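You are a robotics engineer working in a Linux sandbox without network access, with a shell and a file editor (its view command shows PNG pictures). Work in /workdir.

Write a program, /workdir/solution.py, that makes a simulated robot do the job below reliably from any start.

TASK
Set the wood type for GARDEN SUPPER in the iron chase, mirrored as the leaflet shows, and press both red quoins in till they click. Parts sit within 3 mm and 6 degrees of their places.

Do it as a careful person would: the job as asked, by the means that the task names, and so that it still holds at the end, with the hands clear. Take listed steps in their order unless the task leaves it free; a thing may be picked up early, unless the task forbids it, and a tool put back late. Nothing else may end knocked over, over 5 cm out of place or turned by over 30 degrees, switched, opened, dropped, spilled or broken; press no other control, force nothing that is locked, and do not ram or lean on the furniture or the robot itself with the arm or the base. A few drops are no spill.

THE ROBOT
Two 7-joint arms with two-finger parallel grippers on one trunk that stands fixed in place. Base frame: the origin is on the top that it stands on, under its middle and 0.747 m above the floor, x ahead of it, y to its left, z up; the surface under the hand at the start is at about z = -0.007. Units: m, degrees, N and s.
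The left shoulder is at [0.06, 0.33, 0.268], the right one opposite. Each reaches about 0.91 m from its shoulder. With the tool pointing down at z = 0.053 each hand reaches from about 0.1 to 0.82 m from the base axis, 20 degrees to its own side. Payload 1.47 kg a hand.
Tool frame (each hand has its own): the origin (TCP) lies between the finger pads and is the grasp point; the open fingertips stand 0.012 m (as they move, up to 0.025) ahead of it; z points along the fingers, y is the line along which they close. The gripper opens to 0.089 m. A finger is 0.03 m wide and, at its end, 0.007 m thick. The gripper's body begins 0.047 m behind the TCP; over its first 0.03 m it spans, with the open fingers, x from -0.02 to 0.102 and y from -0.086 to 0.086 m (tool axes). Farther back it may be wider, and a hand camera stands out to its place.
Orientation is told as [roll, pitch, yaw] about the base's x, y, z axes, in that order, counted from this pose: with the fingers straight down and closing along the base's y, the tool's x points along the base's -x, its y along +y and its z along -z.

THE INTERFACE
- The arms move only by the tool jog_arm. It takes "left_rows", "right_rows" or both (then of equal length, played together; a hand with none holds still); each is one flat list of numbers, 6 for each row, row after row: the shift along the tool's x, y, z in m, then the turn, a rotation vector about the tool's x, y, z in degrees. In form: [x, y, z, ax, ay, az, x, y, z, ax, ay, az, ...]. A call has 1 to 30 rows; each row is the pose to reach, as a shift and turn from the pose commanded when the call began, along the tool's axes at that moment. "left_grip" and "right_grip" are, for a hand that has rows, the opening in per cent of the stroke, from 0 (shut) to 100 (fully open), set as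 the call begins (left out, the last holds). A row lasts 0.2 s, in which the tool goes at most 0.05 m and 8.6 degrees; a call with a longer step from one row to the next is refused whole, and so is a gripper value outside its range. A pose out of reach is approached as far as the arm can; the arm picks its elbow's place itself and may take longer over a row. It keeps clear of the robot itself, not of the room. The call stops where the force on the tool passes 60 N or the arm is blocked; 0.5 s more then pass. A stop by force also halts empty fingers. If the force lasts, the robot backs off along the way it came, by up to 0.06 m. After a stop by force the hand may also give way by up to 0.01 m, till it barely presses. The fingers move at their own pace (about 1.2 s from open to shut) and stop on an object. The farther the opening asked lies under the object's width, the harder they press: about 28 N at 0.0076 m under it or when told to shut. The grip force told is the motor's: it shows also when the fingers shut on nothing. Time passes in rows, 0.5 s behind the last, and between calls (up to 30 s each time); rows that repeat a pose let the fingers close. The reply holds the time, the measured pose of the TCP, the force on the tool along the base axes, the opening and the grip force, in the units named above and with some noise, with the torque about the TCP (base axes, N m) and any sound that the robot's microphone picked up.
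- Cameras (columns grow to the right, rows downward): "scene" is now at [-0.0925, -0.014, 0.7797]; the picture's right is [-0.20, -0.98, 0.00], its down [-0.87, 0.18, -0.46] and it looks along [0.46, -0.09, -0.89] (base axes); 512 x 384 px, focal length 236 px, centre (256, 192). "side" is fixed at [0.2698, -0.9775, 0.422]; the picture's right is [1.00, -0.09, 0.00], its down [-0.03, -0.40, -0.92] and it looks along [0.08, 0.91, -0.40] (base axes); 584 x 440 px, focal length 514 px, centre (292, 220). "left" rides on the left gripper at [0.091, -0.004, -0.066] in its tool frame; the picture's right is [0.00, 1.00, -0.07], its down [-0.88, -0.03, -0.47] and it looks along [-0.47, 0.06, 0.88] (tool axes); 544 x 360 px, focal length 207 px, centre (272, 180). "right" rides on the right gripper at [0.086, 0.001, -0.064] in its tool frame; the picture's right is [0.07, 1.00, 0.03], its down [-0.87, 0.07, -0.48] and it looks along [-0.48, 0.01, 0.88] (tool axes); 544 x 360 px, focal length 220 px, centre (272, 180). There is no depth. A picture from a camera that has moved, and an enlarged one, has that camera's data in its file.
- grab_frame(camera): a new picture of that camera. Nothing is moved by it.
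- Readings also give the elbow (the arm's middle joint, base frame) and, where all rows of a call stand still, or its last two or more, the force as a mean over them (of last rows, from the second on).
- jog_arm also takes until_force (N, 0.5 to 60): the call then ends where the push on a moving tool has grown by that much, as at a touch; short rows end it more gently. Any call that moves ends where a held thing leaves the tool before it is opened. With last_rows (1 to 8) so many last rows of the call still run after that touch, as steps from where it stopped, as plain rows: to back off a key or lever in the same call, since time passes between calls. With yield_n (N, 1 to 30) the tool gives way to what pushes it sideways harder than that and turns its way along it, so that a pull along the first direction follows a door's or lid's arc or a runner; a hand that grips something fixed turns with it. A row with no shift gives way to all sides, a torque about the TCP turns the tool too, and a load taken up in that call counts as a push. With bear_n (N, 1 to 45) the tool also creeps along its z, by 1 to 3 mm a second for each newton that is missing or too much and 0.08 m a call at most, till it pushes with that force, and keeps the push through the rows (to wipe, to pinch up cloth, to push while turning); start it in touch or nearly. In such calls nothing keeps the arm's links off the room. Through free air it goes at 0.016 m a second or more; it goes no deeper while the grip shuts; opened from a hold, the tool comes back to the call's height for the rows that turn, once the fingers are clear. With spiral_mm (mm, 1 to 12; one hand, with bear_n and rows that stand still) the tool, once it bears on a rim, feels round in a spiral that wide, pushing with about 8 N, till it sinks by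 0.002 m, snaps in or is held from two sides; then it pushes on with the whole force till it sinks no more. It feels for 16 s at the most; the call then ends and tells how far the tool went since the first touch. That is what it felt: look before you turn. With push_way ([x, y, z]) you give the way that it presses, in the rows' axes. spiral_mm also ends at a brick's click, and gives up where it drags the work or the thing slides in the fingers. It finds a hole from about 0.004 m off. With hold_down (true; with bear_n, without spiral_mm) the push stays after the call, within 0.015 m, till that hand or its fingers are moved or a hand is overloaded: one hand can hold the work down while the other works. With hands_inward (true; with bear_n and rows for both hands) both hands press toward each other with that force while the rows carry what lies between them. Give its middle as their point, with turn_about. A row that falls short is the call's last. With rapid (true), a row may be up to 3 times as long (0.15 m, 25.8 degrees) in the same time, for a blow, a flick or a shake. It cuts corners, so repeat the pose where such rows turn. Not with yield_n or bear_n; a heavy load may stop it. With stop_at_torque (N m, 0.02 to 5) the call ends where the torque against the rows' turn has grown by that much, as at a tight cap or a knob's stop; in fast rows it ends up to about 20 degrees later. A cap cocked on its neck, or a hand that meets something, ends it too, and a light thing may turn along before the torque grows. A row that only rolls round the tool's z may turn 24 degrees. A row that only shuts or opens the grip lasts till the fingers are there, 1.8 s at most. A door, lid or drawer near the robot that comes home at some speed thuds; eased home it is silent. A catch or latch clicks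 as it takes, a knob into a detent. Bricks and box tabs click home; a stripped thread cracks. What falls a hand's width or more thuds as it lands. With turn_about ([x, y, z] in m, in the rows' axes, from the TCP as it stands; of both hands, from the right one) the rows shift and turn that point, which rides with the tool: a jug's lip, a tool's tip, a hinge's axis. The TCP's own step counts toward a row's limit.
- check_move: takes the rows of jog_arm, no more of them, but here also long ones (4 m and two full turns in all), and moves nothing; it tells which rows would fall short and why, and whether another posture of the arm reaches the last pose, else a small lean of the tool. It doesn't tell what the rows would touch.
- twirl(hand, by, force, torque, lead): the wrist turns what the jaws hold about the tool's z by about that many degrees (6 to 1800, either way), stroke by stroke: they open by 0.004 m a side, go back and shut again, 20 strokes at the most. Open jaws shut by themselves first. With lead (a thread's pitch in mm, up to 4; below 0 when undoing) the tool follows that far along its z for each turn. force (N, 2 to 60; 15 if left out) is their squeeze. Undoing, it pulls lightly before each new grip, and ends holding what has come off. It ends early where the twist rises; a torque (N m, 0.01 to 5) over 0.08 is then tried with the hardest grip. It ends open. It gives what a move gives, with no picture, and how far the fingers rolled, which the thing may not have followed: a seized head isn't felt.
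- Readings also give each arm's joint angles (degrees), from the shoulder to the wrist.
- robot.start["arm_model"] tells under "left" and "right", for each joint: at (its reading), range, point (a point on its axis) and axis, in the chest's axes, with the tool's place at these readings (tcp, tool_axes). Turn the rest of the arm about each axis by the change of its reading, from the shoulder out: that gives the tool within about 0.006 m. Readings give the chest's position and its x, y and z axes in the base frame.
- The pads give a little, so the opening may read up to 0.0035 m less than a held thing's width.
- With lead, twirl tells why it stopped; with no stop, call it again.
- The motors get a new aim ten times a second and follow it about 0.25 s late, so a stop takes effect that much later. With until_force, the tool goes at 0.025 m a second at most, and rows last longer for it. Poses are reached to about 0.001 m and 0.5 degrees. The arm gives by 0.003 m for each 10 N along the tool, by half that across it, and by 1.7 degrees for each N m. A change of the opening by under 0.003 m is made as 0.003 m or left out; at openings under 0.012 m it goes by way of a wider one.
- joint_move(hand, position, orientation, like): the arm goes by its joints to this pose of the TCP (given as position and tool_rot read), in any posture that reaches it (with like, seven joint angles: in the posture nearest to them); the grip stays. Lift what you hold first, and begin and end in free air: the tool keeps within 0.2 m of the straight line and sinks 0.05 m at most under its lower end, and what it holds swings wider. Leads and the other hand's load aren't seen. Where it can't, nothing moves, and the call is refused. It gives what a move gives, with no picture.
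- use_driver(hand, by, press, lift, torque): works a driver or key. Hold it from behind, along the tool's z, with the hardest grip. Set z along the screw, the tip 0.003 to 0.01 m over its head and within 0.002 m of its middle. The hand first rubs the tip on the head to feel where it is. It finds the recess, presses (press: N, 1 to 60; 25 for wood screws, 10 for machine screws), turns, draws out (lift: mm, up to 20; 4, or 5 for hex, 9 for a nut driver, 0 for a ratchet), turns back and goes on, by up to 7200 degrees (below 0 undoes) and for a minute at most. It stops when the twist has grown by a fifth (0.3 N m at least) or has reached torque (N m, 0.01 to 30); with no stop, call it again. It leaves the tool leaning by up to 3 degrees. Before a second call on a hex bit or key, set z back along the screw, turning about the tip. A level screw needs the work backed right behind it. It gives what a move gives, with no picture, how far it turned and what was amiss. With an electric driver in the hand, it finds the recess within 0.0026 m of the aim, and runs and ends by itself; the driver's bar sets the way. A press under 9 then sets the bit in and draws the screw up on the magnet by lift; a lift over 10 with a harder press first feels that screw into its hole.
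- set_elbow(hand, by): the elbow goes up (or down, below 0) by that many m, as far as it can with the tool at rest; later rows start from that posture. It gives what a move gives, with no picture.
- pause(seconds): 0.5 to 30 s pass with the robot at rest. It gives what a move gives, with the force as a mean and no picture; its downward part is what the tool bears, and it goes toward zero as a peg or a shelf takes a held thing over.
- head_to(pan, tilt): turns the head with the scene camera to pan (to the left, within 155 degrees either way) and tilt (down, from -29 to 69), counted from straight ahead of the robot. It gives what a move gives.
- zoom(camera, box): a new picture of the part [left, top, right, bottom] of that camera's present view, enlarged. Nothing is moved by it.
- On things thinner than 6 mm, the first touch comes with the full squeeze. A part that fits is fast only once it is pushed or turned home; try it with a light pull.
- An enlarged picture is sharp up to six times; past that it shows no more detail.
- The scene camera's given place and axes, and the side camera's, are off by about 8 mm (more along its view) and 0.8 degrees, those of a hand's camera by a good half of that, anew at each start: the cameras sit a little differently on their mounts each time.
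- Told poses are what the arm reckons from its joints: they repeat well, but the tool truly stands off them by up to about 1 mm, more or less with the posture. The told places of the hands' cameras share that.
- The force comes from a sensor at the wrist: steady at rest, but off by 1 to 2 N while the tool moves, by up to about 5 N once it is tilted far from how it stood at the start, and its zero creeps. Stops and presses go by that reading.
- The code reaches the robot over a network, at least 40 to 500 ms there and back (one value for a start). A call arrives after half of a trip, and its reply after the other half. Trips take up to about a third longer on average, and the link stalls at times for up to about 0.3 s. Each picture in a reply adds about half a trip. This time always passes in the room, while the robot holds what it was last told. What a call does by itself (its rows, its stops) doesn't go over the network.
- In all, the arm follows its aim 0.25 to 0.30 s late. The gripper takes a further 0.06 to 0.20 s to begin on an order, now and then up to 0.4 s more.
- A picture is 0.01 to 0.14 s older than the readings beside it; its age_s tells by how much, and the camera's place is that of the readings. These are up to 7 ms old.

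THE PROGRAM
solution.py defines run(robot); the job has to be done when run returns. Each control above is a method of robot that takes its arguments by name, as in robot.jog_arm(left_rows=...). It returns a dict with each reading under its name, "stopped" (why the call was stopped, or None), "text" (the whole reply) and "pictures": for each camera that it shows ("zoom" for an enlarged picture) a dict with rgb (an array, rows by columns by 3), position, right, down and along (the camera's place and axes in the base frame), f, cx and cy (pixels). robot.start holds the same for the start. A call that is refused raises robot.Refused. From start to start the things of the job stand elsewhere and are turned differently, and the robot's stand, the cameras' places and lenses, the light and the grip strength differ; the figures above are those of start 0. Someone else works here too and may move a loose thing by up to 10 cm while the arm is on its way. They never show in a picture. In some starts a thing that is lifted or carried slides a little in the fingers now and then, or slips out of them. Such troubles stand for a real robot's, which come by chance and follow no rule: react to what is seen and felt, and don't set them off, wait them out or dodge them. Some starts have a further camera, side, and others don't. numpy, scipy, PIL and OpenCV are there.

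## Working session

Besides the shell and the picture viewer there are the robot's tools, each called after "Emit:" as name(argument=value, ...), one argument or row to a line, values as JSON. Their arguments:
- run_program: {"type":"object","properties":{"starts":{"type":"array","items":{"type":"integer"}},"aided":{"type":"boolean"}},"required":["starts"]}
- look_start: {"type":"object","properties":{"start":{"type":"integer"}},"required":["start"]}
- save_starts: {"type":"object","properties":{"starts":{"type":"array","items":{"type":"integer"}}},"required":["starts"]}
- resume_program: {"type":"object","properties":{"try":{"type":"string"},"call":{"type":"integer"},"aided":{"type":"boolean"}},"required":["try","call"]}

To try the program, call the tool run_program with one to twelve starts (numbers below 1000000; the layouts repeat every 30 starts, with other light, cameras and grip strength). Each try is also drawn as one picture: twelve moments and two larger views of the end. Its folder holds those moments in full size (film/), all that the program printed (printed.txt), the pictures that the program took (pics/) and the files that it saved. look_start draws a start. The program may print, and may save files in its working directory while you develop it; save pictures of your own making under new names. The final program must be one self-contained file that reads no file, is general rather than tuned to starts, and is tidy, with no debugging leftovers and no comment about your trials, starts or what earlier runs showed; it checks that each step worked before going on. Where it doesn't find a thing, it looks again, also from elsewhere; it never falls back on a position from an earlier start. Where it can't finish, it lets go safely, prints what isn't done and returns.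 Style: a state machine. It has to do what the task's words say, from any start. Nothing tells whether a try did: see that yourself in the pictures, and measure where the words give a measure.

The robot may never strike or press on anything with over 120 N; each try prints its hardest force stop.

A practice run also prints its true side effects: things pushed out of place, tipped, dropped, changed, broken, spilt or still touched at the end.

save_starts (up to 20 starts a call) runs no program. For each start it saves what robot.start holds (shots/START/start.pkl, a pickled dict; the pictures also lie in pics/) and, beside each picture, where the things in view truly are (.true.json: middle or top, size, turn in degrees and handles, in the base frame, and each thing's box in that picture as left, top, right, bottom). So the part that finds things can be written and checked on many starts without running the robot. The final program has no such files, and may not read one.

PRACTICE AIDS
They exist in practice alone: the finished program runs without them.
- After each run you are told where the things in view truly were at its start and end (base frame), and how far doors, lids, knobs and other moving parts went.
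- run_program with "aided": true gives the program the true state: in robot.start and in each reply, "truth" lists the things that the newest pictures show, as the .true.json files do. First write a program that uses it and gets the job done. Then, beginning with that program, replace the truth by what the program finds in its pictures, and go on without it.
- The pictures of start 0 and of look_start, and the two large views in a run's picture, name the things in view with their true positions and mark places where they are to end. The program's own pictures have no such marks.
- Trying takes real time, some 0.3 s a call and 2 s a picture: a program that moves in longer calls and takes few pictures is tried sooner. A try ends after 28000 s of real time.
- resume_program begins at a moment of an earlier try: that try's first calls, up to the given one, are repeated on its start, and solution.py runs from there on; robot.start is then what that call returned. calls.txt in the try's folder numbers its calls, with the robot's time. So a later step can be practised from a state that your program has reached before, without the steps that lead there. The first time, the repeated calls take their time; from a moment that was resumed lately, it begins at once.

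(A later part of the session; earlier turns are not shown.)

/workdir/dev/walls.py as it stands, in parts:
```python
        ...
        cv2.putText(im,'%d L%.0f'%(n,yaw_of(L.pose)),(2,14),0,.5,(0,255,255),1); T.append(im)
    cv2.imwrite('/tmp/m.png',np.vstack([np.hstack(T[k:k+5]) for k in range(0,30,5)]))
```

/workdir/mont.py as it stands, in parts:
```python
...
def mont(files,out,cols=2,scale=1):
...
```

Emit:
run_program(
  starts=[130,131,132,133,136,137,138,139,141,142,146,147],
)

```text
start 130: the program ran to its end; ended at 4964 s after 2645 calls; force stops 0; side effects: none; picture: runs/038_start130/film.png
truly, at the start (base frame, m): iron chase middle [0.304, 0.088, 0.002], turned -95.0 degrees; letter g block middle [0.155, 0.023, 0.004], turned -103.0 degrees; letter a block middle [0.477, -0.011, 0.004], turned -98.0 degrees; letter r block middle [0.174, 0.199, 0.004], turned -81.0 degrees; letter d block middle [0.228, 0.265, 0.01], turned 38.0 degrees; letter e block middle [0.17, -0.044, 0.004], turned 152.0 degrees; letter n block middle [-0.008, 0.143, 0.004], turned -100.0 degrees; spacing strip middle [0.337, -0.156, 0.004], turned -50.0 degrees; leaf block middle [0.489, 0.126, 0.004], turned 97.0 degrees; daisy block middle [0.44, 0.056, 0.004], turned -123.0 degrees; leaf block middle [0.253, 0.452, 0.01], turned 33.0 degrees; spacing strip middle [0.454, -0.249, 0.004], turned -84.0 degrees; letter s block middle [0.339, 0.381, 0.01], turned 122.0 degrees; letter u block middle [0.193, 0.402, 0.01], turned 20.0 degrees; letter p block middle [0.276, -0.352, 0.004], turned -154.0 degrees; letter p block middle [0.352, 0.335, 0.01], turned 7.0 degrees
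truly, at the end (base frame, m): iron chase middle [0.305, 0.088, 0.002], turned -95.0 degrees; letter g block middle [0.357, 0.023, 0.014], turned -95.0 degrees; letter a block middle [0.36, 0.049, 0.014], turned -95.0 degrees; letter r block middle [0.381, -0.112, 0.01], turned -90.0 degrees; letter d block middle [0.364, 0.098, 0.014], turned -95.0 degrees; letter e block middle [0.367, 0.12, 0.014], turned -95.0 degrees; letter n block middle [0.369, 0.143, 0.014], turned -95.0 degrees; spacing strip middle [0.34, 0.084, 0.008], turned 85.0 degrees; leaf block middle [0.327, 0.131, 0.014], turned 85.0 degrees; daisy block middle [0.323, 0.087, 0.014], turned 85.0 degrees; leaf block middle [0.318, 0.043, 0.014], turned -95.0 degrees; spacing strip middle [0.305, 0.091, 0.013], turned 85.0 degrees; letter s block middle [0.339, 0.381, 0.01], turned 122.0 degrees; letter u block middle [0.193, 0.402, 0.01], turned 20.0 degrees; letter p block middle [0.276, -0.352, 0.004], turned -154.0 degrees; letter p block middle [0.352, 0.335, 0.01], turned 7.0 degrees
Stopped: too many attempts at R (row 5, place 1)
Not done: R (row 5, place 1) is not in its place; E (row 5, place 2) is not in its place; P (row 5, place 3) is not in its place; P (row 5, place 4) is not in its place; U (row 5, place 5) is not in its place; S (row 5, place 6) is not in its place; strip (row 6, place 1) is not in its place; quoin (row 7, place 1) is not in its place; quoin (row 7, place 2) is not in its place; quoin (row 7, place 1) has not clicked; quoin (row 7, place 2) has not clicked

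start 131: the program ran to its end; ended at 1339 s after 742 calls; force stops 0; side effects: none; picture: runs/038_start131/film.png
truly, at the start (base frame, m): iron chase middle [0.266, -0.018, 0.002], turned -97.0 degrees; letter g block middle [0.195, 0.368, 0.01], turned 115.0 degrees; letter a block middle [0.098, -0.121, 0.004], turned -144.0 degrees; letter r block middle [0.287, 0.345, 0.01], turned 99.0 degrees; letter d block middle [0.408, 0.074, 0.004], turned 68.0 degrees; letter e block middle [0.399, -0.285, 0.01], turned -102.0 degrees; letter n block middle [0.278, 0.171, 0.01], turned -64.0 degrees; spacing strip middle [0.34, -0.273, 0.004], turned -92.0 degrees; leaf block middle [0.451, 0.231, 0.004], turned -84.0 degrees; daisy block middle [0.296, 0.277, 0.01], turned -27.0 degrees; leaf block middle [0.339, 0.158, 0.01], turned 132.0 degrees; spacing strip middle [0.432, -0.054, -0.002], turned 37.0 degrees; letter s block middle [0.371, 0.204, 0.01], turned 169.0 degrees; letter u block middle [0.154, 0.109, 0.007], turned 179.0 degrees; letter p block middle [0.3, 0.222, 0.01], turned -36.0 degrees; letter p block middle [0.301, -0.222, 0.01], turned 90.0 degrees
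truly, at the end (base frame, m): iron chase middle [0.266, -0.018, 0.002], turned -97.0 degrees; letter g block middle [0.318, -0.086, 0.014], turned -97.0 degrees; letter a block middle [0.321, -0.06, 0.014], turned -97.0 degrees; letter r block middle [0.25, 0.049, 0.014], turned -97.0 degrees; letter d block middle [0.327, -0.009, 0.014], turned -97.0 degrees; letter e block middle [0.33, 0.014, 0.014], turned -97.0 degrees; letter n block middle [0.333, 0.037, 0.014], turned -97.0 degrees; spacing strip middle [0.266, -0.018, 0.008], turned 83.0 degrees; leaf block middle [0.278, -0.065, 0.014], turned 83.0 degrees; daisy block middle [0.284, -0.019, 0.014], turned -97.0 degrees; leaf block middle [0.29, 0.026, 0.014], turned 83.0 degrees; spacing strip middle [0.302, -0.022, 0.008], turned -97.0 degrees; letter s block middle [0.235, -0.077, 0.014], turned -97.0 degrees; letter u block middle [0.238, -0.051, 0.014], turned -97.0 degrees; letter p block middle [0.244, 0.002, 0.014], turned -97.0 degrees; letter p block middle [0.241, -0.024, 0.014], turned -97.0 degrees
Done: the type is set and both quoins have clicked.

start 132: the program ran to its end; ended at 1379 s after 722 calls; force stops 0; side effects: none; picture: runs/038_start132/film.png
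truly, at the start (base frame, m): iron chase middle [0.321, 0.049, -0.001], turned -91.0 degrees; letter g block middle [0.315, 0.402, 0.007], turned 147.0 degrees; letter a block middle [0.16, -0.092, 0.001], turned -27.0 degrees; letter r block middle [0.179, 0.241, 0.001], turned 107.0 degrees; letter d block middle [0.156, 0.089, 0.001], turned -17.0 degrees; letter e block middle [0.187, -0.394, 0.001], turned 26.0 degrees; letter n block middle [0.454, 0.085, 0.001], turned -126.0 degrees; spacing strip middle [0.385, -0.209, 0.002], turned 89.0 degrees; leaf block middle [0.375, 0.202, 0.007], turned 170.0 degrees; daisy block middle [0.55, -0.278, 0.001], turned 138.0 degrees; leaf block middle [0.432, 0.234, 0.007], turned 167.0 degrees; spacing strip middle [0.431, -0.193, 0.002], turned 106.0 degrees; letter s block middle [0.39, 0.29, 0.007], turned -105.0 degrees; letter u block middle [0.458, 0.378, 0.007], turned -27.0 degrees; letter p block middle [0.192, -0.038, 0.001], turned -43.0 degrees; letter p block middle [0.379, 0.393, 0.007], turned -133.0 degrees
truly, at the end (base frame, m): iron chase middle [0.324, 0.054, -0.001], turned -92.0 degrees; letter g block middle [0.375, -0.002, 0.01], turned -92.0 degrees; letter a block middle [0.376, 0.022, 0.01], turned -92.0 degrees; letter r block middle [0.376, 0.044, 0.01], turned -92.0 degrees; letter d block middle [0.377, 0.066, 0.01], turned -92.0 degrees; letter e block middle [0.304, 0.091, 0.01], turned -92.0 degrees; letter n block middle [0.379, 0.108, 0.01], turned -92.0 degrees; spacing strip middle [0.282, 0.055, 0.004], turned -92.0 degrees; leaf block middle [0.341, 0.095, 0.01], turned -92.0 degrees; daisy block middle [0.34, 0.054, 0.01], turned 88.0 degrees; leaf block middle [0.338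, 0.014, 0.01], turned 88.0 degrees; spacing strip middle [0.324, 0.054, 0.004], turned -92.0 degrees; letter s block middle [0.301, -0.002, 0.01], turned -92.0 degrees; letter u block middle [0.302, 0.023, 0.01], turned -92.0 degrees; letter p block middle [0.304, 0.07, 0.01], turned -92.0 degrees; letter p block middle [0.303, 0.047, 0.01], turned -92.0 degrees
Done: the type is set and both quoins have clicked.

start 133: the program ran to its end; ended at 1298 s after 748 calls; force stops 0; side effects: none; picture: runs/038_start133/film.png
truly, at the start (base frame, m): iron chase middle [0.323, 0.002, 0.003], turned -83.0 degrees; letter g block middle [0.489, 0.029, 0.005], turned 159.0 degrees; letter a block middle [0.388, 0.142, 0.009], turned -74.0 degrees; letter r block middle [0.221, 0.247, 0.012], turned -61.0 degrees; letter d block middle [0.468, -0.082, 0.005], turned 109.0 degrees; letter e block middle [0.169, -0.305, 0.005], turned -100.0 degrees; letter n block middle [0.375, 0.25, 0.012], turned 66.0 degrees; spacing strip middle [0.36, -0.211, 0.006], turned 88.0 degrees; leaf block middle [0.47, 0.144, 0.01], turned 109.0 degrees; daisy block middle [0.1, -0.241, 0.005], turned -30.0 degrees; leaf block middle [0.232, 0.148, 0.005], turned 68.0 degrees; spacing strip middle [0.431, -0.273, 0.006], turned -131.0 degrees; letter s block middle [0.496, -0.168, 0.012], turned -36.0 degrees; letter u block middle [0.369, 0.411, 0.012], turned 65.0 degrees; letter p block middle [0.378, 0.344, 0.012], turned 149.0 degrees; letter p block middle [0.163, 0.246, 0.005], turned -17.0 degrees
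truly, at the end (base frame, m): iron chase middle [0.332, 0.012, 0.003], turned -84.0 degrees; letter g block middle [0.392, -0.039, 0.014], turned -84.0 degrees; letter a block middle [0.39, -0.014, 0.014], turned -84.0 degrees; letter r block middle [0.304, 0.068, 0.014], turned -84.0 degrees; letter d block middle [0.385, 0.032, 0.014], turned -84.0 degrees; letter e block middle [0.306, 0.047, 0.014], turned -84.0 degrees; letter n block middle [0.38, 0.075, 0.014], turned -84.0 degrees; spacing strip middle [0.365, 0.016, 0.009], turned -84.0 degrees; leaf block middle [0.353, -0.027, 0.014], turned 96.0 degrees; daisy block middle [0.348, 0.014, 0.014], turned -84.0 degrees; leaf block middle [0.344, 0.056, 0.014], turned -84.0 degrees; spacing strip middle [0.332, 0.012, 0.009], turned 96.0 degrees; letter s block middle [0.316, -0.049, 0.014], turned -84.0 degrees; letter u block middle [0.313, -0.024, 0.014], turned -84.0 degrees; letter p block middle [0.311, 0.001, 0.014], turned -84.0 degrees; letter p block middle [0.308, 0.025, 0.014], turned -84.0 degrees
Done: the type is set and both quoins have clicked.

start 136: the program ran to its end; ended at 1288 s after 736 calls; force stops 0; side effects: none; picture: runs/038_start136/film.png
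truly, at the start (base frame, m): iron chase middle [0.321, 0.09, 0.002], turned -97.0 degrees; letter g block middle [0.479, 0.057, 0.004], turned -151.0 degrees; letter a block middle [0.412, 0.312, 0.01], turned 162.0 degrees; letter r block middle [0.452, 0.377, 0.01], turned 85.0 degrees; letter d block middle [0.062, 0.173, 0.004], turned -163.0 degrees; letter e block middle [0.141, 0.036, 0.004], turned -51.0 degrees; letter n block middle [0.18, 0.362, 0.004], turned 58.0 degrees; spacing strip middle [0.371, -0.166, 0.005], turned 89.0 degrees; leaf block middle [0.276, 0.464, 0.01], turned -141.0 degrees; daisy block middle [0.515, -0.19, 0.01], turned -42.0 degrees; leaf block middle [0.385, 0.46, 0.01], turned -25.0 degrees; spacing strip middle [0.421, -0.293, 0.005], turned -180.0 degrees; letter s block middle [0.433, -0.094, 0.01], turned -177.0 degrees; letter u block middle [0.513, 0.262, 0.01], turned 90.0 degrees; letter p block middle [0.084, -0.006, 0.004], turned 31.0 degrees; letter p block middle [0.172, 0.416, 0.004], turned -121.0 degrees
truly, at the end (base frame, m): iron chase middle [0.322, 0.091, 0.002], turned -97.0 degrees; letter g block middle [0.369, 0.03, 0.012], turned -97.0 degrees; letter a block middle [0.372, 0.053, 0.012], turned -97.0 degrees; letter r block middle [0.374, 0.076, 0.012], turned -97.0 degrees; letter d block middle [0.377, 0.099, 0.012], turned -97.0 degrees; letter e block middle [0.379, 0.119, 0.012], turned -97.0 degrees; letter n block middle [0.382, 0.14, 0.012], turned -97.0 degrees; spacing strip middle [0.354, 0.088, 0.007], turned -97.0 degrees; leaf block middle [0.343, 0.13, 0.012], turned 83.0 degrees; daisy block middle [0.338, 0.089, 0.012], turned -97.0 degrees; leaf block middle [0.334,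 0.049, 0.012], turned 83.0 degrees; spacing strip middle [0.322, 0.091, 0.007], turned 83.0 degrees; letter s block middle [0.294, 0.037, 0.012], turned -97.0 degrees; letter u block middle [0.297, 0.06, 0.012], turned -97.0 degrees; letter p block middle [0.3, 0.084, 0.012], turned -97.0 degrees; letter p block middle [0.303, 0.108, 0.012], turned -97.0 degrees
Done: the type is set and both quoins have clicked.

start 137: the program ran to its end; ended at 1293 s after 743 calls; force stops 0; side effects: none; picture: runs/038_start137/film.png
truly, at the start (base frame, m): iron chase middle [0.286, 0.015, 0.002], turned -86.0 degrees; letter g block middle [0.425, 0.372, 0.01], turned 47.0 degrees; letter a block middle [0.419, -0.042, 0.004], turned -84.0 degrees; letter r block middle [0.117, 0.102, 0.004], turned 137.0 degrees; letter d block middle [0.472, 0.025, 0.004], turned -15.0 degrees; letter e block middle [0.199, -0.3, 0.01], turned -35.0 degrees; letter n block middle [0.298, 0.419, 0.01], turned 147.0 degrees; spacing strip middle [0.326, -0.231, 0.004], turned 84.0 degrees; leaf block middle [0.281, 0.138, 0.004], turned 1.0 degrees; daisy block middle [0.374, 0.283, 0.01], turned 111.0 degrees; leaf block middle [0.124, 0.181, 0.004], turned -46.0 degrees; spacing strip middle [0.386, -0.106, -0.002], turned 178.0 degrees; letter s block middle [0.339, 0.383, 0.01], turned -16.0 degrees; letter u block middle [0.465, 0.128, 0.004], turned 51.0 degrees; letter p block middle [0.184, -0.127, 0.01], turned 38.0 degrees; letter p block middle [0.522, 0.365, 0.008], turned -126.0 degrees
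truly, at the end (base frame, m): iron chase middle [0.287, 0.015, 0.002], turned -86.0 degrees; letter g block middle [0.349, -0.04, 0.013], turned -86.0 degrees; letter a block middle [0.347, -0.015, 0.013], turned -86.0 degrees; letter r block middle [0.26, 0.075, 0.013], turned -86.0 degrees; letter d block middle [0.344, 0.034, 0.013], turned -86.0 degrees; letter e block middle [0.342, 0.056, 0.013], turned -86.0 degrees; letter n block middle [0.341, 0.079, 0.013], turned -86.0 degrees; spacing strip middle [0.241, 0.013, 0.008], turned -86.0 degrees; leaf block middle [0.307, -0.027, 0.013], turned -86.0 degrees; daisy block middle [0.305, 0.017, 0.013], turned 94.0 degrees; leaf block middle [0.302, 0.061, 0.013], turned -86.0 degrees; spacing strip middle [0.287, 0.016, 0.008], turned -86.0 degrees; letter s block middle [0.268, -0.047, 0.013], turned -86.0 degrees; letter u block middle [0.267, -0.021, 0.013], turned -86.0 degrees; letter p block middle [0.263, 0.03, 0.013], turned -86.0 degrees; letter p block middle [0.265, 0.005, 0.013], turned -86.0 degrees
Done: the type is set and both quoins have clicked.

start 138: the program ran to its end; ended at 1754 s after 935 calls; force stops 0; side effects: none; picture: runs/038_start138/film.png
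truly, at the start (base frame, m): iron chase middle [0.32, -0.078, 0.006], turned -100.0 degrees; letter g block middle [0.188, 0.076, 0.015], turned 50.0 degrees; letter a block middle [0.258, 0.277, 0.015], turned 4.0 degrees; letter r block middle [0.289, -0.307, 0.015], turned -70.0 degrees; letter d block middle [0.224, -0.477, 0.015], turned -104.0 degrees; letter e block middle [0.469, -0.181, 0.008], turned -36.0 degrees; letter n block middle [0.134, 0.226, 0.008], turned -154.0 degrees; spacing strip middle [0.361, -0.328, 0.009], turned 72.0 degrees; leaf block middle [0.435, 0.249, 0.015], turned -160.0 degrees; daisy block middle [0.382, 0.119, 0.015], turned 12.0 degrees; leaf block middle [0.427, -0.361, 0.015], turned 171.0 degrees; spacing strip middle [0.171, -0.375, 0.003], turned 90.0 degrees; letter s block middle [0.358, 0.19, 0.015], turned 21.0 degrees; letter u block middle [0.206, 0.262, 0.015], turned -142.0 degrees; letter p block middle [0.252, 0.108, 0.015], turned -110.0 degrees; letter p block middle [0.479, -0.064, 0.008], turned 148.0 degrees
truly, at the end (base frame, m): iron chase middle [0.32, -0.078, 0.006], turned -100.0 degrees; letter g block middle [0.368, -0.147, 0.018], turned -100.0 degrees; letter a block middle [0.372, -0.122, 0.018], turned -100.0 degrees; letter r block middle [0.376, -0.097, 0.018], turned -100.0 degrees; letter d block middle [0.38, -0.074, 0.018], turned -100.0 degrees; letter e block middle [0.384, -0.051, 0.018], turned -100.0 degrees; letter n block middle [0.388, -0.028, 0.018], turned -100.0 degrees; spacing strip middle [0.355, -0.084, 0.012], turned -100.0 degrees; leaf block middle [0.33, -0.125, 0.018], turned 80.0 degrees; daisy block middle [0.338, -0.08, 0.018], turned 80.0 degrees;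 leaf block middle [0.346, -0.037, 0.018], turned -100.0 degrees; spacing strip middle [0.276, -0.07, 0.012], turned -100.0 degrees; letter s block middle [0.288, -0.135, 0.018], turned -100.0 degrees; letter u block middle [0.292, -0.109, 0.018], turned -100.0 degrees; letter p block middle [0.301, -0.058, 0.018], turned -100.0 degrees; letter p block middle [0.297, -0.083, 0.018], turned -100.0 degrees
Done: the type is set and both quoins have clicked.

start 139: the program ran to its end; ended at 1702 s after 876 calls; force stops 0; side effects: none; picture: runs/038_start139/film.png
truly, at the start (base frame, m): iron chase middle [0.302, 0.013, 0.008], turned -88.0 degrees; letter g block middle [0.493, 0.088, 0.01], turned -86.0 degrees; letter a block middle [0.099, -0.051, 0.01], turned -19.0 degrees; letter r block middle [0.327, 0.391, 0.016], turned 151.0 degrees; letter d block middle [0.358, 0.212, 0.016], turned -43.0 degrees; letter e block middle [0.384, 0.251, 0.016], turned -94.0 degrees; letter n block middle [0.288, 0.203, 0.016], turned -61.0 degrees; spacing strip middle [0.311, -0.232, 0.01], turned -120.0 degrees; leaf block middle [0.424, 0.103, 0.01], turned -63.0 degrees; daisy block middle [0.229, -0.252, 0.016], turned 151.0 degrees; leaf block middle [0.054, 0.15, 0.01], turned 87.0 degrees; spacing strip middle [0.127, -0.222, 0.008], turned 172.0 degrees; letter s block middle [0.489, 0.361, 0.016], turned -94.0 degrees; letter u block middle [0.145, 0.061, 0.01], turned -100.0 degrees; letter p block middle [0.427, -0.36, 0.016], turned -34.0 degrees; letter p block middle [0.272, 0.387, 0.016], turned 152.0 degrees
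truly, at the end (base frame, m): iron chase middle [0.303, 0.013, 0.008], turned -88.0 degrees; letter g block middle [0.364, -0.044, 0.019], turned -88.0 degrees; letter a block middle [0.363, -0.019, 0.019], turned -88.0 degrees; letter r block middle [0.277, 0.074, 0.019], turned -88.0 degrees; letter d block middle [0.361, 0.031, 0.019], turned -88.0 degrees; letter e block middle [0.36, 0.053, 0.019], turned -88.0 degrees; letter n block middle [0.359, 0.077, 0.019], turned -88.0 degrees; spacing strip middle [0.338, 0.015, 0.014], turned 92.0 degrees; leaf block middle [0.322, -0.031, 0.019], turned -88.0 degrees; daisy block middle [0.32, 0.014, 0.019], turned -88.0 degrees; leaf block middle [0.319, 0.059, 0.019], turned -88.0 degrees; spacing strip middle [0.303, 0.012, 0.014], turned -88.0 degrees; letter s block middle [0.282, -0.05, 0.019], turned -87.0 degrees; letter u block middle [0.281, -0.024, 0.019], turned -88.0 degrees; letter p block middle [0.28, 0.003, 0.019], turned -88.0 degrees; letter p block middle [0.279, 0.028, 0.019], turned -88.0 degrees
Done: the type is set and both quoins have clicked.

start 141: the program ran to its end; ended at 1233 s after 695 calls; force stops 0; side effects: none; picture: runs/038_start141/film.png
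truly, at the start (base frame, m): iron chase middle [0.317, -0.04, 0.008], turned -89.0 degrees; letter g block middle [0.309, -0.351, 0.016], turned -166.0 degrees; letter a block middle [0.201, 0.202, 0.016], turned 28.0 degrees; letter r block middle [0.103, 0.022, 0.01], turned -3.0 degrees; letter d block middle [0.246, 0.124, 0.016], turned -22.0 degrees; letter e block middle [0.359, -0.168, 0.01], turned 3.0 degrees; letter n block middle [0.335, -0.279, 0.016], turned 70.0 degrees; spacing strip middle [0.388, -0.303, 0.01], turned -79.0 degrees; leaf block middle [0.459, 0.013, 0.01], turned 77.0 degrees; daisy block middle [0.347, 0.213, 0.016], turned -157.0 degrees; leaf block middle [0.249, 0.214, 0.016], turned 103.0 degrees; spacing strip middle [0.512, -0.199, 0.01], turned 92.0 degrees; letter s block middle [0.186, 0.272, 0.016], turned -14.0 degrees; letter u block middle [0.503, 0.148, 0.01], turned 110.0 degrees; letter p block middle [0.356, 0.286, 0.016], turned -151.0 degrees; letter p block middle [0.381, 0.084, 0.01], turned -21.0 degrees
truly, at the end (base frame, m): iron chase middle [0.318, -0.04, 0.008], turned -89.0 degrees; letter g block middle [0.375, -0.096, 0.019], turned -89.0 degrees; letter a block middle [0.374, -0.071, 0.019], turned -89.0 degrees; letter r block middle [0.295, 0.02, 0.019], turned -89.0 degrees; letter d block middle [0.374, -0.024, 0.019], turned -89.0 degrees; letter e block middle [0.295, -0.002, 0.019], turned -89.0 degrees; letter n block middle [0.373, 0.02, 0.019], turned -89.0 degrees; spacing strip middle [0.318, -0.039, 0.014], turned 91.0 degrees; leaf block middle [0.335, -0.082, 0.019], turned 91.0 degrees; daisy block middle [0.335, -0.038, 0.019], turned -89.0 degrees; leaf block middle [0.334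, 0.004, 0.019], turned -89.0 degrees; spacing strip middle [0.352, -0.038, 0.014], turned -89.0 degrees; letter s block middle [0.296, -0.099, 0.019], turned -89.0 degrees; letter u block middle [0.296, -0.074, 0.019], turned -89.0 degrees; letter p block middle [0.296, -0.049, 0.019], turned -89.0 degrees; letter p block middle [0.295, -0.024, 0.019], turned -89.0 degrees
Done: the type is set and both quoins have clicked.

start 142: the program ran to its end; ended at 1253 s after 683 calls; force stops 0; side effects: none; picture: runs/038_start142/film.png
truly, at the start (base frame, m): iron chase middle [0.32, -0.024, 0.001], turned -100.0 degrees; letter g block middle [0.499, 0.292, 0.01], turned 149.0 degrees; letter a block middle [0.177, -0.293, 0.007], turned -159.0 degrees; letter r block middle [0.233, 0.136, 0.004], turned -143.0 degrees; letter d block middle [0.489, 0.369, 0.01], turned 38.0 degrees; letter e block middle [0.177, -0.104, 0.004], turned 71.0 degrees; letter n block middle [0.366, 0.4, 0.01], turned -99.0 degrees; spacing strip middle [0.379, -0.253, 0.004], turned -174.0 degrees; leaf block middle [0.457, -0.112, 0.004], turned -98.0 degrees; daisy block middle [0.504, -0.183, 0.01], turned 56.0 degrees; leaf block middle [0.475, 0.077, 0.004], turned 63.0 degrees; spacing strip middle [0.387, -0.433, -0.002], turned 175.0 degrees; letter s block middle [0.424, 0.332, 0.01], turned 33.0 degrees; letter u block middle [0.325, 0.155, 0.004], turned 97.0 degrees; letter p block middle [0.518, -0.054, 0.004], turned -75.0 degrees; letter p block middle [0.565, 0.302, 0.01], turned -130.0 degrees
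truly, at the end (base frame, m): iron chase middle [0.32, -0.024, 0.001], turned -100.0 degrees; letter g block middle [0.368, -0.095, 0.013], turned -100.0 degrees; letter a block middle [0.373, -0.069, 0.013], turned -100.0 degrees; letter r block middle [0.377, -0.043, 0.013], turned -100.0 degrees; letter d block middle [0.382, -0.019, 0.013], turned -100.0 degrees; letter e block middle [0.304, 0.021, 0.013], turned -100.0 degrees; letter n block middle [0.39, 0.028, 0.013], turned -100.0 degrees; spacing strip middle [0.32, -0.024, 0.007], turned 80.0 degrees; leaf block middle [0.346, 0.019, 0.013], turned -100.0 degrees; daisy block middle [0.338, -0.026, 0.013], turned 80.0 degrees; leaf block middle [0.33, -0.071, 0.013], turned -100.0 degrees; spacing strip middle [0.356, -0.03, 0.007], turned -100.0 degrees; letter s block middle [0.285, -0.082, 0.013], turned -100.0 degrees; letter u block middle [0.29, -0.055, 0.013], turned -100.0 degrees; letter p block middle [0.295, -0.029, 0.013], turned -100.0 degrees; letter p block middle [0.3, -0.003, 0.013], turned -100.0 degrees
Done: the type is set and both quoins have clicked.

start 146: the program ran to its end; ended at 1172 s after 698 calls; force stops 0; side effects: none; picture: runs/038_start146/film.png
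truly, at the start (base frame, m): iron chase middle [0.322, 0.029, 0.003], turned -87.0 degrees; letter g block middle [0.261, 0.395, 0.012], turned 168.0 degrees; letter a block middle [0.355, 0.381, 0.012], turned -86.0 degrees; letter r block middle [0.292, -0.179, 0.012], turned 179.0 degrees; letter d block middle [0.446, 0.395, 0.012], turned 18.0 degrees; letter e block middle [0.388, -0.346, 0.012], turned 22.0 degrees; letter n block middle [0.357, 0.266, 0.012], turned -91.0 degrees; spacing strip middle [0.358, -0.214, 0.006], turned 63.0 degrees; leaf block middle [0.247, 0.268, 0.012], turned -2.0 degrees; daisy block middle [0.186, -0.049, 0.005], turned -171.0 degrees; leaf block middle [0.467, 0.096, 0.005], turned -103.0 degrees; spacing strip middle [0.435, -0.216, 0.006], turned 85.0 degrees; letter s block middle [0.404, 0.213, 0.012], turned 119.0 degrees; letter u block middle [0.478, -0.015, 0.005], turned 137.0 degrees; letter p block middle [0.503, -0.065, 0.005], turned -79.0 degrees; letter p block middle [0.165, 0.112, 0.005], turned 83.0 degrees
truly, at the end (base frame, m): iron chase middle [0.322, 0.029, 0.003], turned -87.0 degrees; letter g block middle [0.383, -0.026, 0.015], turned -87.0 degrees; letter a block middle [0.382, -0.001, 0.015], turned -87.0 degrees; letter r block middle [0.381, 0.024, 0.015], turned -87.0 degrees; letter d block middle [0.38, 0.048, 0.015], turned -87.0 degrees; letter e block middle [0.378, 0.07, 0.015], turned -87.0 degrees; letter n block middle [0.377, 0.093, 0.015], turned -87.0 degrees; spacing strip middle [0.358, 0.032, 0.009], turned -87.0 degrees; leaf block middle [0.342, -0.013, 0.015], turned -87.0 degrees; daisy block middle [0.34, 0.031, 0.015], turned -87.0 degrees; leaf block middle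 [0.338, 0.075, 0.015], turned -87.0 degrees; spacing strip middle [0.277, 0.027, 0.009], turned -87.0 degrees; letter s block middle [0.303, -0.033, 0.015], turned -87.0 degrees; letter u block middle [0.302, -0.007, 0.015], turned -87.0 degrees; letter p block middle [0.3, 0.019, 0.015], turned -87.0 degrees; letter p block middle [0.299, 0.045, 0.015], turned -87.0 degrees
Done: the type is set and both quoins have clicked.

start 147: the program ran to its end; ended at 1394 s after 792 calls; force stops 0; side effects: none; picture: runs/038_start147/film.png
truly, at the start (base frame, m): iron chase middle [0.274, -0.1, 0.006], turned -98.0 degrees; letter g block middle [0.356, 0.206, 0.014], turned 94.0 degrees; letter a block middle [0.237, -0.229, 0.008], turned 38.0 degrees; letter r block middle [0.423, 0.104, 0.014], turned -33.0 degrees; letter d block middle [0.496, 0.186, 0.014], turned 13.0 degrees; letter e block middle [0.352, -0.482, 0.014], turned -64.0 degrees; letter n block middle [0.099, 0.254, 0.008], turned 134.0 degrees; spacing strip middle [0.313, -0.348, 0.009], turned 87.0 degrees; leaf block middle [0.417, -0.005, 0.008], turned 103.0 degrees; daisy block middle [0.149, -0.19, 0.008], turned 77.0 degrees; leaf block middle [0.281, -0.476, 0.014], turned 46.0 degrees; spacing strip middle [0.44, -0.151, 0.003], turned 113.0 degrees; letter s block middle [0.297, 0.197, 0.014], turned 143.0 degrees; letter u block middle [0.262, 0.111, 0.014], turned 90.0 degrees; letter p block middle [0.171, -0.271, 0.014], turned -92.0 degrees; letter p block middle [0.125, 0.007, 0.008], turned -128.0 degrees
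truly, at the end (base frame, m): iron chase middle [0.274, -0.1, 0.006], turned -98.0 degrees; letter g block middle [0.318, -0.161, 0.017], turned -98.0 degrees; letter a block middle [0.321, -0.138, 0.017], turned -98.0 degrees; letter r block middle [0.325, -0.116, 0.017], turned -98.0 degrees; letter d block middle [0.328, -0.094, 0.017], turned -98.0 degrees; letter e block middle [0.258, -0.062, 0.017], turned -98.0 degrees; letter n block middle [0.334, -0.053, 0.017], turned -98.0 degrees; spacing strip middle [0.274, -0.1, 0.011], turned -98.0 degrees; leaf block middle [0.284, -0.142, 0.017], turned 82.0 degrees; daisy block middle [0.29, -0.102, 0.017], turned 82.0 degrees; leaf block middle [0.295, -0.062, 0.017], turned 82.0 degrees; spacing strip middle [0.305, -0.105, 0.011], turned -98.0 degrees; letter s block middle [0.246, -0.153, 0.017], turned -98.0 degrees; letter u block middle [0.249, -0.129, 0.017], turned -98.0 degrees; letter p block middle [0.256, -0.083, 0.017], turned -98.0 degrees; letter p block middle [0.252, -0.106, 0.017], turned -98.0 degrees
Done: the type is set and both quoins have clicked.
```

View /workdir/runs/038_start130/film.png

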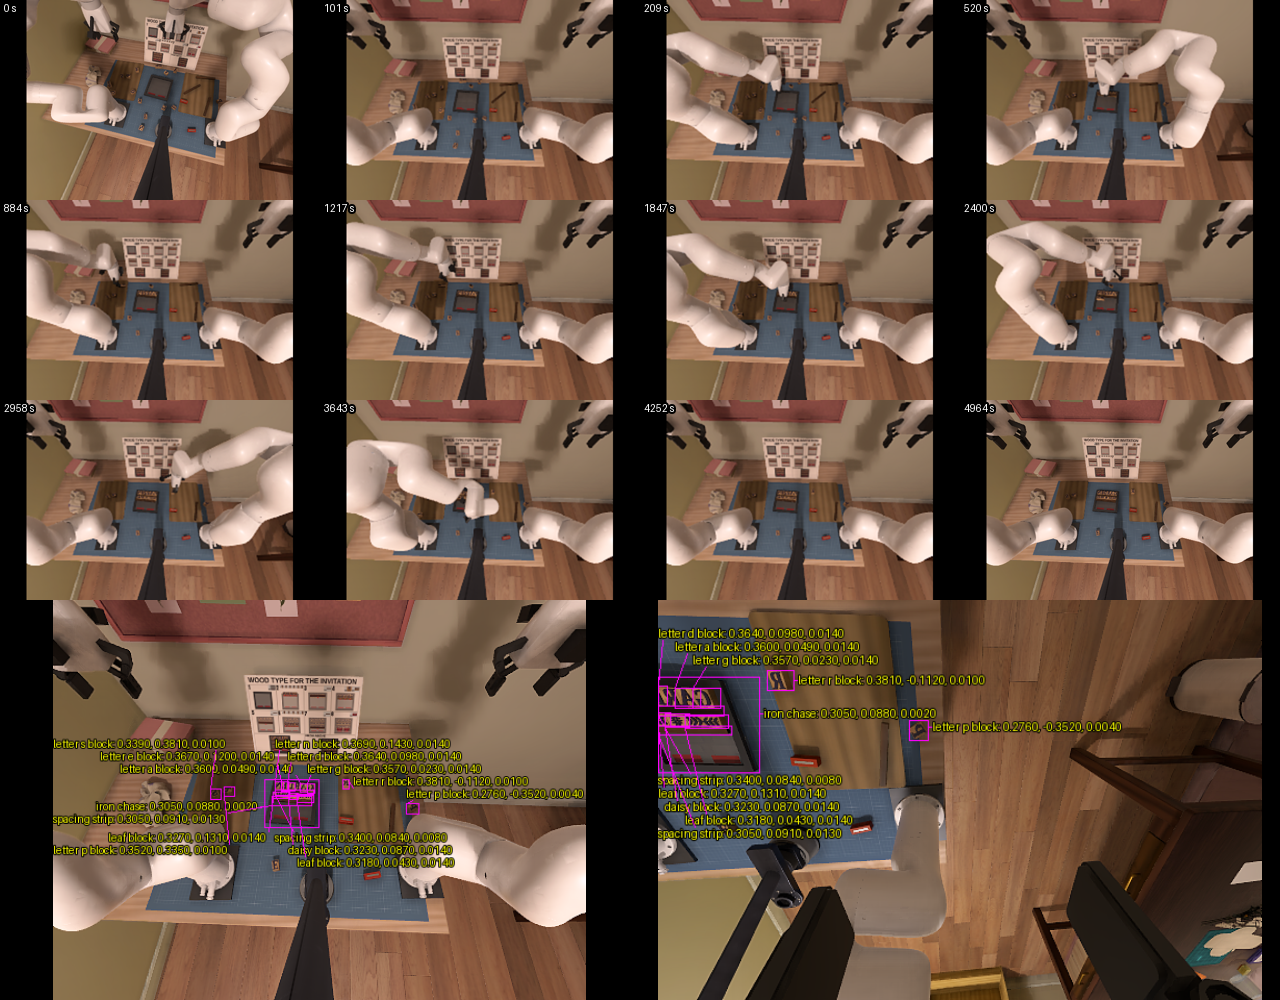

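```bash
cd /workdir && ls runs/038_start130 && ls runs/038_start130/pics | wc -l && head -5 runs/038_start130/calls.txt | cut -c1-300 && cat dev/tail.py | head -150
```

```text
calls.txt
film
film.png
pics
printed.txt
solution.py
1322
1 0.2 s grab_frame
2 0.6 s grab_frame
3 4.2 s joint_move
4 7.7 s joint_move
5 9.2 s head_to


# ================================================================ development tracing (not in the final program)
import time, pickle, traceback, functools
np.set_printoptions(precision=1, suppress=True, linewidth=200)
J = None; NCALL = [0]; TRUTH = []
def P(*a): print('%d|%.0f' % (NCALL[0], J.link.readings['clock'] if J else 0), *a)
def tk(t):
    k = t['name'].replace('letter ', '').replace(' block', '').replace('spacing ', ''); return k.upper() if len(k) == 1 else k
def desc(p):
    if p is None: return 'None'
    s = '%s %.2f %s yaw%.0f tilt%.0f%s' % (p.kind, p.score, (p.pose[:3, 3] * 1e3).round().astype(int), yaw_of(p.pose), np.degrees(np.arccos(np.clip(p.pose[2, 2], -1, 1))), '' if p.faced else ' UNFACED')
    T = [t for t in J.link.readings.get('truth') or [] if tk(t) == p.kind and norm(np.array(t['centre']) - p.pose[:3, 3]) < .03]
    if T: s += ' err%s y%.0f T%d' % ((p.box.pose[:3, 3] - T[0]['centre']) * 1e3, wrap(2 * (yaw_of(p.pose) - T[0]['yaw'])) / 2 if p.shape.reversible else wrap(yaw_of(p.pose) - T[0]['yaw']), T[0]['tilt'])
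    return s
def hook(cls, name, after, before=None):
    f = getattr(cls, name)
    @functools.wraps(f)
    def g(self, *a, **k):
        b = before(self, *a) if before else None
        r = f(self, *a, **k); after(self, r, b, *a, **k); return r
    setattr(cls, name, g)
def _call(s, r, b, control, **k):
    NCALL[0] += 1
    if r.get('stopped') and 'as much as was asked' not in r['stopped']: P('  STOP', control, r['stopped'][:150])
    for l in r['text'].splitlines():
        if l.startswith('heard'): P('  HEARD', l)
        if 'short' in l: P('  SHORT', control, l[:170])
hook(Link, 'call', _call)
def _view(s, v, b, pic):
    v.id = NCALL[0]
    META[v.id] = dict(mount=v.mount, screens=[(x.pose, x.half) for x in v.screens], pic={k: x for k, x in pic.items() if k != 'rgb'})
    cv2.imwrite('v%04d.png' % v.id, np.asarray(pic['rgb'])[:, :, ::-1])
META = {}
hook(Camera, '_view', _view)
def ch(s): return '%s %.2f' % (s.bench.chase[:3, 3] * 1e3, yaw_of(s.bench.chase))
def F(s): return s.bench.chase[:3, :3].T @ s.grasp.arm.force
hook(Job, 'calibrate_hand', lambda s, r, b, a: P('cal', a.name, round(r, 4), ch(s)))
hook(Job, 'survey', lambda s, r, b: P('survey', '; '.join('%s %.2f (%.0f,%.0f)%s' % (p.kind, p.score, *p.pose[:2, 3] * 1e3, '' if p.upright else 'L') for p in s.bench.loose), 'leaflet', (s.bench.fixtures[-1].pose @ shift(-s.bench.fixtures[-1].half[0], 0, s.bench.fixtures[-1].half[2]))[:3, 3] * 1e3))
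hook(Job, 'look_at', lambda s, r, b, e: P('LOOK', s.slot, '->', desc(r)))
hook(Job, 'look_around', lambda s, r, b, p: P('  around', np.array(p) * 1e3, [desc(x)[:24] for x in r]))
hook(Job, 'look_for_tumbled', lambda s, r, b, sh, p, rad: P('  tumbled', p[:2, 3] * 1e3, desc(r)))
hook(Job, 'pick', lambda s, r, b: P('  pick', s.grasp.arm.name, 'cost %.1f lean %.0f open %.1f w %.1f/%.1f' % (s.grasp.cost, np.degrees(np.arccos(min(1, -s.grasp.tool[2, 2]))), (s.grasp.opening - s.grasp.width) * 500, s.grasp.arm.opening * 1e3, s.grasp.width * 1e3), '->', r.__name__ if s.grasp.rest is None or r.__name__ != 'lift' else 'aside %.0f' % s.grasp.progress))
hook(Job, 'measure_grip', lambda s, r, b: P('  grip', r, 'score %.2f' % max(FITS[b[1]:]), len(FITS) - b[1], (inv(s.grasp.grip) - inv(b[0]))[:3, 3] * 1e3, rotvec(inv(s.grasp.grip) @ b[0]), 'tip %.1f at %.0f' % (s.fingertips()[:, 2].min() * 1e3, inv(s.grasp.grip)[0, 3] * 1e3), ' '.join(desc(Part(s.grasp.shape, s.grasp.arm.pose @ inv(s.grasp.grip), 0)).split('tilt')[1:])), lambda s: (s.grasp.grip, len(FITS)))
hook(Job, 'track_chase', lambda s, r, b, a: (P('  chase', r, ch(s), 'share', ' HIGH '.join('%.2f' % x for x in CS)), CS.clear()))
hook(Job, 'lower', lambda s, r, b, *a, **k: (not r or s.link.readings['stopped']) and P('  lower', r, np.array(a) * 1e3, s.held_offset() * 1e3, F(s)))
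hook(Job, 'slide_left', lambda s, r, b, *a, **k: P('  slide', r is not None, s.held_offset() * 1e3, F(s)))
hook(Job, 'leave_part', lambda *a: None, lambda s: P('  leave', s.held_offset() * 1e3, F(s)))
hook(Job, 'sits', lambda s, r, b, slot, v, w: P('  sits', slot.kind, r, '%.2f' % LAST[0].score, (LAST[0].pose - slot.pose)[:3, 3] * 1e3, rotvec(LAST[0].pose)))
MOVES = []
hook(Arm, 'move', lambda s, r, b, *a, **k: MOVES.append((s.pose, s.force, bool(r))))
hook(Job, 'push', lambda s, r, b, arm, sl: P('  push', r, *['%s%s%s' % (apply(inv(s.bench.chase), m[0][:3, 3])[1:] * 1e3 - (1e3 * (sl[0].pose[1, 3] - sl[0].shape.half[1]), 24.4), (s.bench.chase[:3, :3].T @ m[1])[1:], '*' * m[2]) for m in MOVES[-4:-1]], round(arm.opening * 1e3, 1)))
hook(Bench, '_go', lambda s, r, b, arm, goal, load: r or P('  NOGO', arm.name, goal[:3, 3] * 1e3, arm.joints, arm.solve(goal)))
hook(Arm, 'swing', lambda s, r, b, p, q: (r or abs(s.joints - q).max() > 12) and P('  swing', r, b, q, s.joints), lambda s, *a: s.joints)
for n in ('put_aside', 'recover', 'back_out', 'make_room', 'press_quoin', 'review', 'check_forme'):
    hook(Job, n, lambda *a: None, lambda s, n=n: P('  ' + n.upper()))
hook(Bench, '_unfold', lambda s, r, b, arm, sp: P('  UNFOLD', b, arm.joints), lambda s, arm, sp: arm.joints)
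hook(Job, 'take_back', lambda s, r, b, sl: P('  TAKEBACK', sl))
hook(Job, 'let_go', lambda *a: None, lambda s: print(traceback.format_exc()[-900:]))
FITS = []; LAST = [None]; SHARES = []
_fp = fit_part; _fe = fit_edges
def fit_part(*a, **k):
    r = _fp(*a, **k); FITS.append(r.score); LAST[0] = r; return r
def fit_edges(*a, **k):
    r = _fe(*a, **k); SHARES.append(r[1]); return r
CS = []; _fc = follow_chase; _sc = search_chase
def follow_chase(*a):
    r = _fc(*a); CS.append(r[1]); return r
def search_chase(*a):
    r = _sc(*a); CS[-1] = r[1]; return r
DROPS = 0
def harness(robot):
    rng = np.random.default_rng(int(abs(robot.start['left_position'][0]) * 1e4) + int(robot.start['pictures']['scene']['rgb'].sum() % 1000))
    plan = set(rng.choice(20, DROPS, replace=False).tolist()); edge = [bool(DROPS)]; carry = Job.carry
    def f(s):
        i = s.bench.slots.index(s.slot); g = s.grasp; arm = g.arm
        if s.slot.kind == 'strip' and edge[0]:
            edge[0] = False; g.rest = turn(x=75)
            for pose in itertools.islice(free_poses(s.bench, g, s.overview), 6):
                if s.bench.travel(arm, pose @ g.grip, g.load): break
        elif i in plan:
            plan.remove(i)
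            pose = s.bench.chase @ shift(*rng.uniform(-.07, .07, 2), .036 + g.shape.half[2]) @ turn(z=rng.uniform(-60, 60)) @ turn(*rng.uniform(-12, 12, 2)) @ g.grip
            s.bench.travel(arm, shift(z=.012) @ pose, g.load)
        else: return carry(s)
        P('  DROP', s.slot, (inv(s.bench.chase) @ arm.pose)[:3, 3] * 1e3); arm.set_opening(arm.opening + .012); raise Slipped
    f.__name__ = 'carry'; Job.carry = f
def run(robot):
    harness(robot)
    global J
    t0 = time.time(); J = Job(robot)
    f = Link.call
    def limited(s, *a, **k):
        if NCALL[0] > LIMIT: raise RuntimeError('call limit')
        try: return f(s, *a, **k)
        except robot.Refused as e: P('  REFUSED', a, str(e)[:200]); raise
    Link.call = limited
    try: J.run()
    except Exception: print(traceback.format_exc()[-1500:])
    finally:
        b = J.bench
        pickle.dump(dict(views=META, chase=b.chase, scale=b.scale, table=b.table), open('meta.pkl', 'wb'))
        print('real %.0f cpu %.0f' % (time.time() - t0, time.process_time()), 'set', sum(s.filled is not None for s in b.slots))
        print(' ' * 3000)
LIMIT = 1300
```

```bash
cd /workdir && ls runs/038_start130/pics | sed -n '1,6p;250,262p' && cat mont.py && awk '{printf "%s:%s:%s ", $1,$2,substr($4,1,2)} NR%20==0{print ""}' runs/038_start130/calls.txt | sed -n 19,30p; sed -n 440,446p runs/038_start130/calls.txt | cut -c1-250
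```

```text
000_left.json
000_left.png
000_right.json
000_right.png
000_scene.json
000_scene.png
1329_zoom.png
132_zoom.json
132_zoom.png
1331_zoom.json
1331_zoom.png
1333_zoom.json
1333_zoom.png
1335_zoom.json
1335_zoom.png
1336_zoom.json
1336_zoom.png
134_zoom.json
134_zoom.png
import sys,cv2,numpy as np
def mont(files,out,cols=2,scale=1):
    ims=[cv2.imread(f) if isinstance(f,str) else f for f in files]
    h=max(i.shape[0] for i in ims);w=max(i.shape[1] for i in ims)
    rows=(len(ims)+cols-1)//cols
    M=np.zeros((rows*h,cols*w,3),np.uint8)
    for k,i in enumerate(ims):
        if i.ndim==2: i=cv2.cvtColor(i,cv2.COLOR_GRAY2BGR)
        M[(k//cols)*h:(k//cols)*h+i.shape[0],(k%cols)*w:(k%cols)*w+i.shape[1]]=i
    if scale!=1: M=cv2.resize(M,None,fx=scale,fy=scale,interpolation=cv2.INTER_CUBIC if scale>1 else cv2.INTER_AREA)
    cv2.imwrite(out,M)
if __name__=='__main__':
    mont(sys.argv[4:],sys.argv[1],int(sys.argv[2]),float(sys.argv[3]))
361:703.1:jo 362:705.5:jo 363:708.7:jo 364:710.6:jo 365:710.9:ch 366:713.5:jo 367:715.4:jo 368:716.8:jo 369:719.0:jo 370:720.8:jo 371:722.9:jo 372:723.1:zo 373:726.2:jo 374:726.4:zo 375:731.2:jo 376:731.5:zo 377:733.2:jo 378:733.5:zo 379:733.8:zo 380:736.3:jo 
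381:736.5:zo 382:742.3:jo 383:742.7:zo 384:744.8:jo 385:745.2:zo 386:745.6:zo 387:748.2:jo 388:750.2:jo 389:751.4:jo 390:753.7:jo 391:755.3:jo 392:756.3:jo 393:763.1:jo 394:768.5:jo 395:770.1:jo 396:771.5:jo 397:773.0:jo 398:775.2:jo 399:776.9:jo 400:777.1:zo 
401:779.2:jo 402:779.5:zo 403:779.9:zo 404:782.7:jo 405:782.9:zo 406:785.5:jo 407:785.7:zo 408:789.9:jo 409:790.1:ch 410:791.9:jo 411:794.8:jo 412:796.4:jo 413:798.0:jo 414:799.7:jo 415:800.9:jo 416:801.1:zo 417:803.2:zo 418:806.7:jo 419:808.3:jo 420:811.4:jo 
421:813.3:jo 422:813.6:ch 423:816.2:jo 424:818.0:jo 425:819.4:jo 426:821.5:jo 427:823.3:jo 428:825.0:jo 429:825.3:zo 430:827.7:jo 431:827.9:zo 432:832.0:jo 433:832.2:zo 434:835.3:jo 435:835.6:zo 436:835.9:zo 437:838.1:jo 438:838.4:zo 439:842.7:jo 440:844.4:jo 
441:845.6:jo 442:847.9:jo 443:849.8:jo 444:850.7:jo 445:857.5:jo 446:862.9:jo 447:864.5:jo 448:865.8:jo 449:867.5:jo 450:869.8:jo 451:871.4:jo 452:871.7:zo 453:873.7:jo 454:874.0:zo 455:874.4:zo 456:877.2:jo 457:877.5:zo 458:880.1:jo 459:880.4:zo 460:884.5:jo 
461:884.8:ch 462:886.6:jo 463:889.6:jo 464:891.1:jo 465:892.7:jo 466:894.3:jo 467:895.5:jo 468:895.8:zo 469:898.0:zo 470:901.4:jo 471:903.0:jo 472:906.2:jo 473:908.1:jo 474:908.3:ch 475:910.9:jo 476:912.9:jo 477:914.2:jo 478:916.4:jo 479:918.3:jo 480:919.6:jo 
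481:919.9:zo 482:922.2:jo 483:922.4:zo 484:927.3:jo 485:927.5:zo 486:929.3:jo 487:929.6:zo 488:929.9:zo 489:932.3:jo 490:932.6:zo 491:938.6:jo 492:938.8:zo 493:940.9:jo 494:941.1:zo 495:941.5:zo 496:944.2:jo 497:946.2:jo 498:947.3:jo 499:949.7:jo 500:951.4:jo 
501:952.4:jo 502:955.2:jo 503:962.0:jo 504:965.7:jo 505:967.5:jo 506:969.0:jo 507:970.7:jo 508:972.9:jo 509:974.5:jo 510:974.8:zo 511:976.9:jo 512:977.1:zo 513:977.5:zo 514:980.3:jo 515:980.5:zo 516:983.1:jo 517:983.4:zo 518:988.1:jo 519:988.4:ch 520:990.1:jo 
521:993.1:jo 522:994.7:jo 523:996.3:jo 524:998.0:jo 525:999.2:jo 526:999.4:zo 527:1001.6:zo 528:1005.0:jo 529:1006.6:jo 530:1009.9:jo 531:1011.8:jo 532:1012.1:ch 533:1014.6:jo 534:1016.6:jo 535:1018.0:jo 536:1020.1:jo 537:1021.8:jo 538:1023.9:jo 539:1024.2:zo 540:1026.4:jo 
541:1026.7:zo 542:1030.8:jo 543:1031.1:zo 544:1033.6:jo 545:1033.9:zo 546:1034.2:zo 547:1036.7:jo 548:1036.9:zo 549:1042.7:jo 550:1043.0:zo 551:1045.2:jo 552:1045.5:zo 553:1045.9:zo 554:1048.7:jo 555:1050.7:jo 556:1051.8:jo 557:1054.2:jo 558:1056.0:jo 559:1057.0:jo 560:1063.7:jo 
561:1069.1:jo 562:1070.7:jo 563:1072.0:jo 564:1073.8:jo 565:1075.9:jo 566:1077.7:jo 567:1077.9:zo 568:1080.0:jo 569:1080.2:zo 570:1080.6:zo 571:1083.3:jo 572:1083.6:zo 573:1086.2:jo 574:1086.5:zo 575:1090.6:jo 576:1090.9:ch 577:1092.7:jo 578:1095.4:jo 579:1096.8:jo 580:1098.2:jo 
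581:1099.9:jo 582:1101.0:jo 583:1101.2:zo 584:1103.2:zo 585:1106.6:jo 586:1108.2:jo 587:1110.6:jo 588:1111.7:jo 589:1112.0:ch 590:1114.6:jo 591:1116.4:jo 592:1117.8:jo 593:1120.0:jo 594:1121.8:jo 595:1123.6:jo 596:1123.8:zo 597:1126.1:jo 598:1126.4:zo 599:1130.2:jo 600:1130.5:zo 
440 844.4 s joint_move
441 845.6 s jog_arm
442 847.9 s jog_arm
443 849.8 s jog_arm
444 850.7 s jog_arm
445 857.5 s jog_arm
446 862.9 s jog_arm
```

```bash
cd /workdir && cat > dev/pm.py <<'E'
import sys,cv2,glob,os,numpy as np
sys.path.insert(0,'/workdir')
from mont import mont
d,cols,w=sys.argv[1],int(sys.argv[2]),int(sys.argv[3])
ids=[]
for a in sys.argv[4:]:
    if '-' in a: lo,hi=map(int,a.split('-')); ids+=range(lo,hi+1)
    else: ids.append(int(a))
ims=[]
for i in ids:
    f=glob.glob(f'{d}/pics/{i:03d}_zoom.png')
    if not f: continue
    im=cv2.imread(f[0]); s=min(w/im.shape[1],w*.7/im.shape[0]); im=cv2.resize(im,None,fx=s,fy=s,interpolation=cv2.INTER_AREA)
    im=(255*(im/255.)**.7).astype(np.uint8)
    cv2.putText(im,str(i),(3,14),0,.5,(0,255,255),1); ims.append(im)
mont(ims,'/tmp/m.png',cols)
E
python3 dev/pm.py runs/038_start130 6 260 322-440
```

```text
(no output)
```

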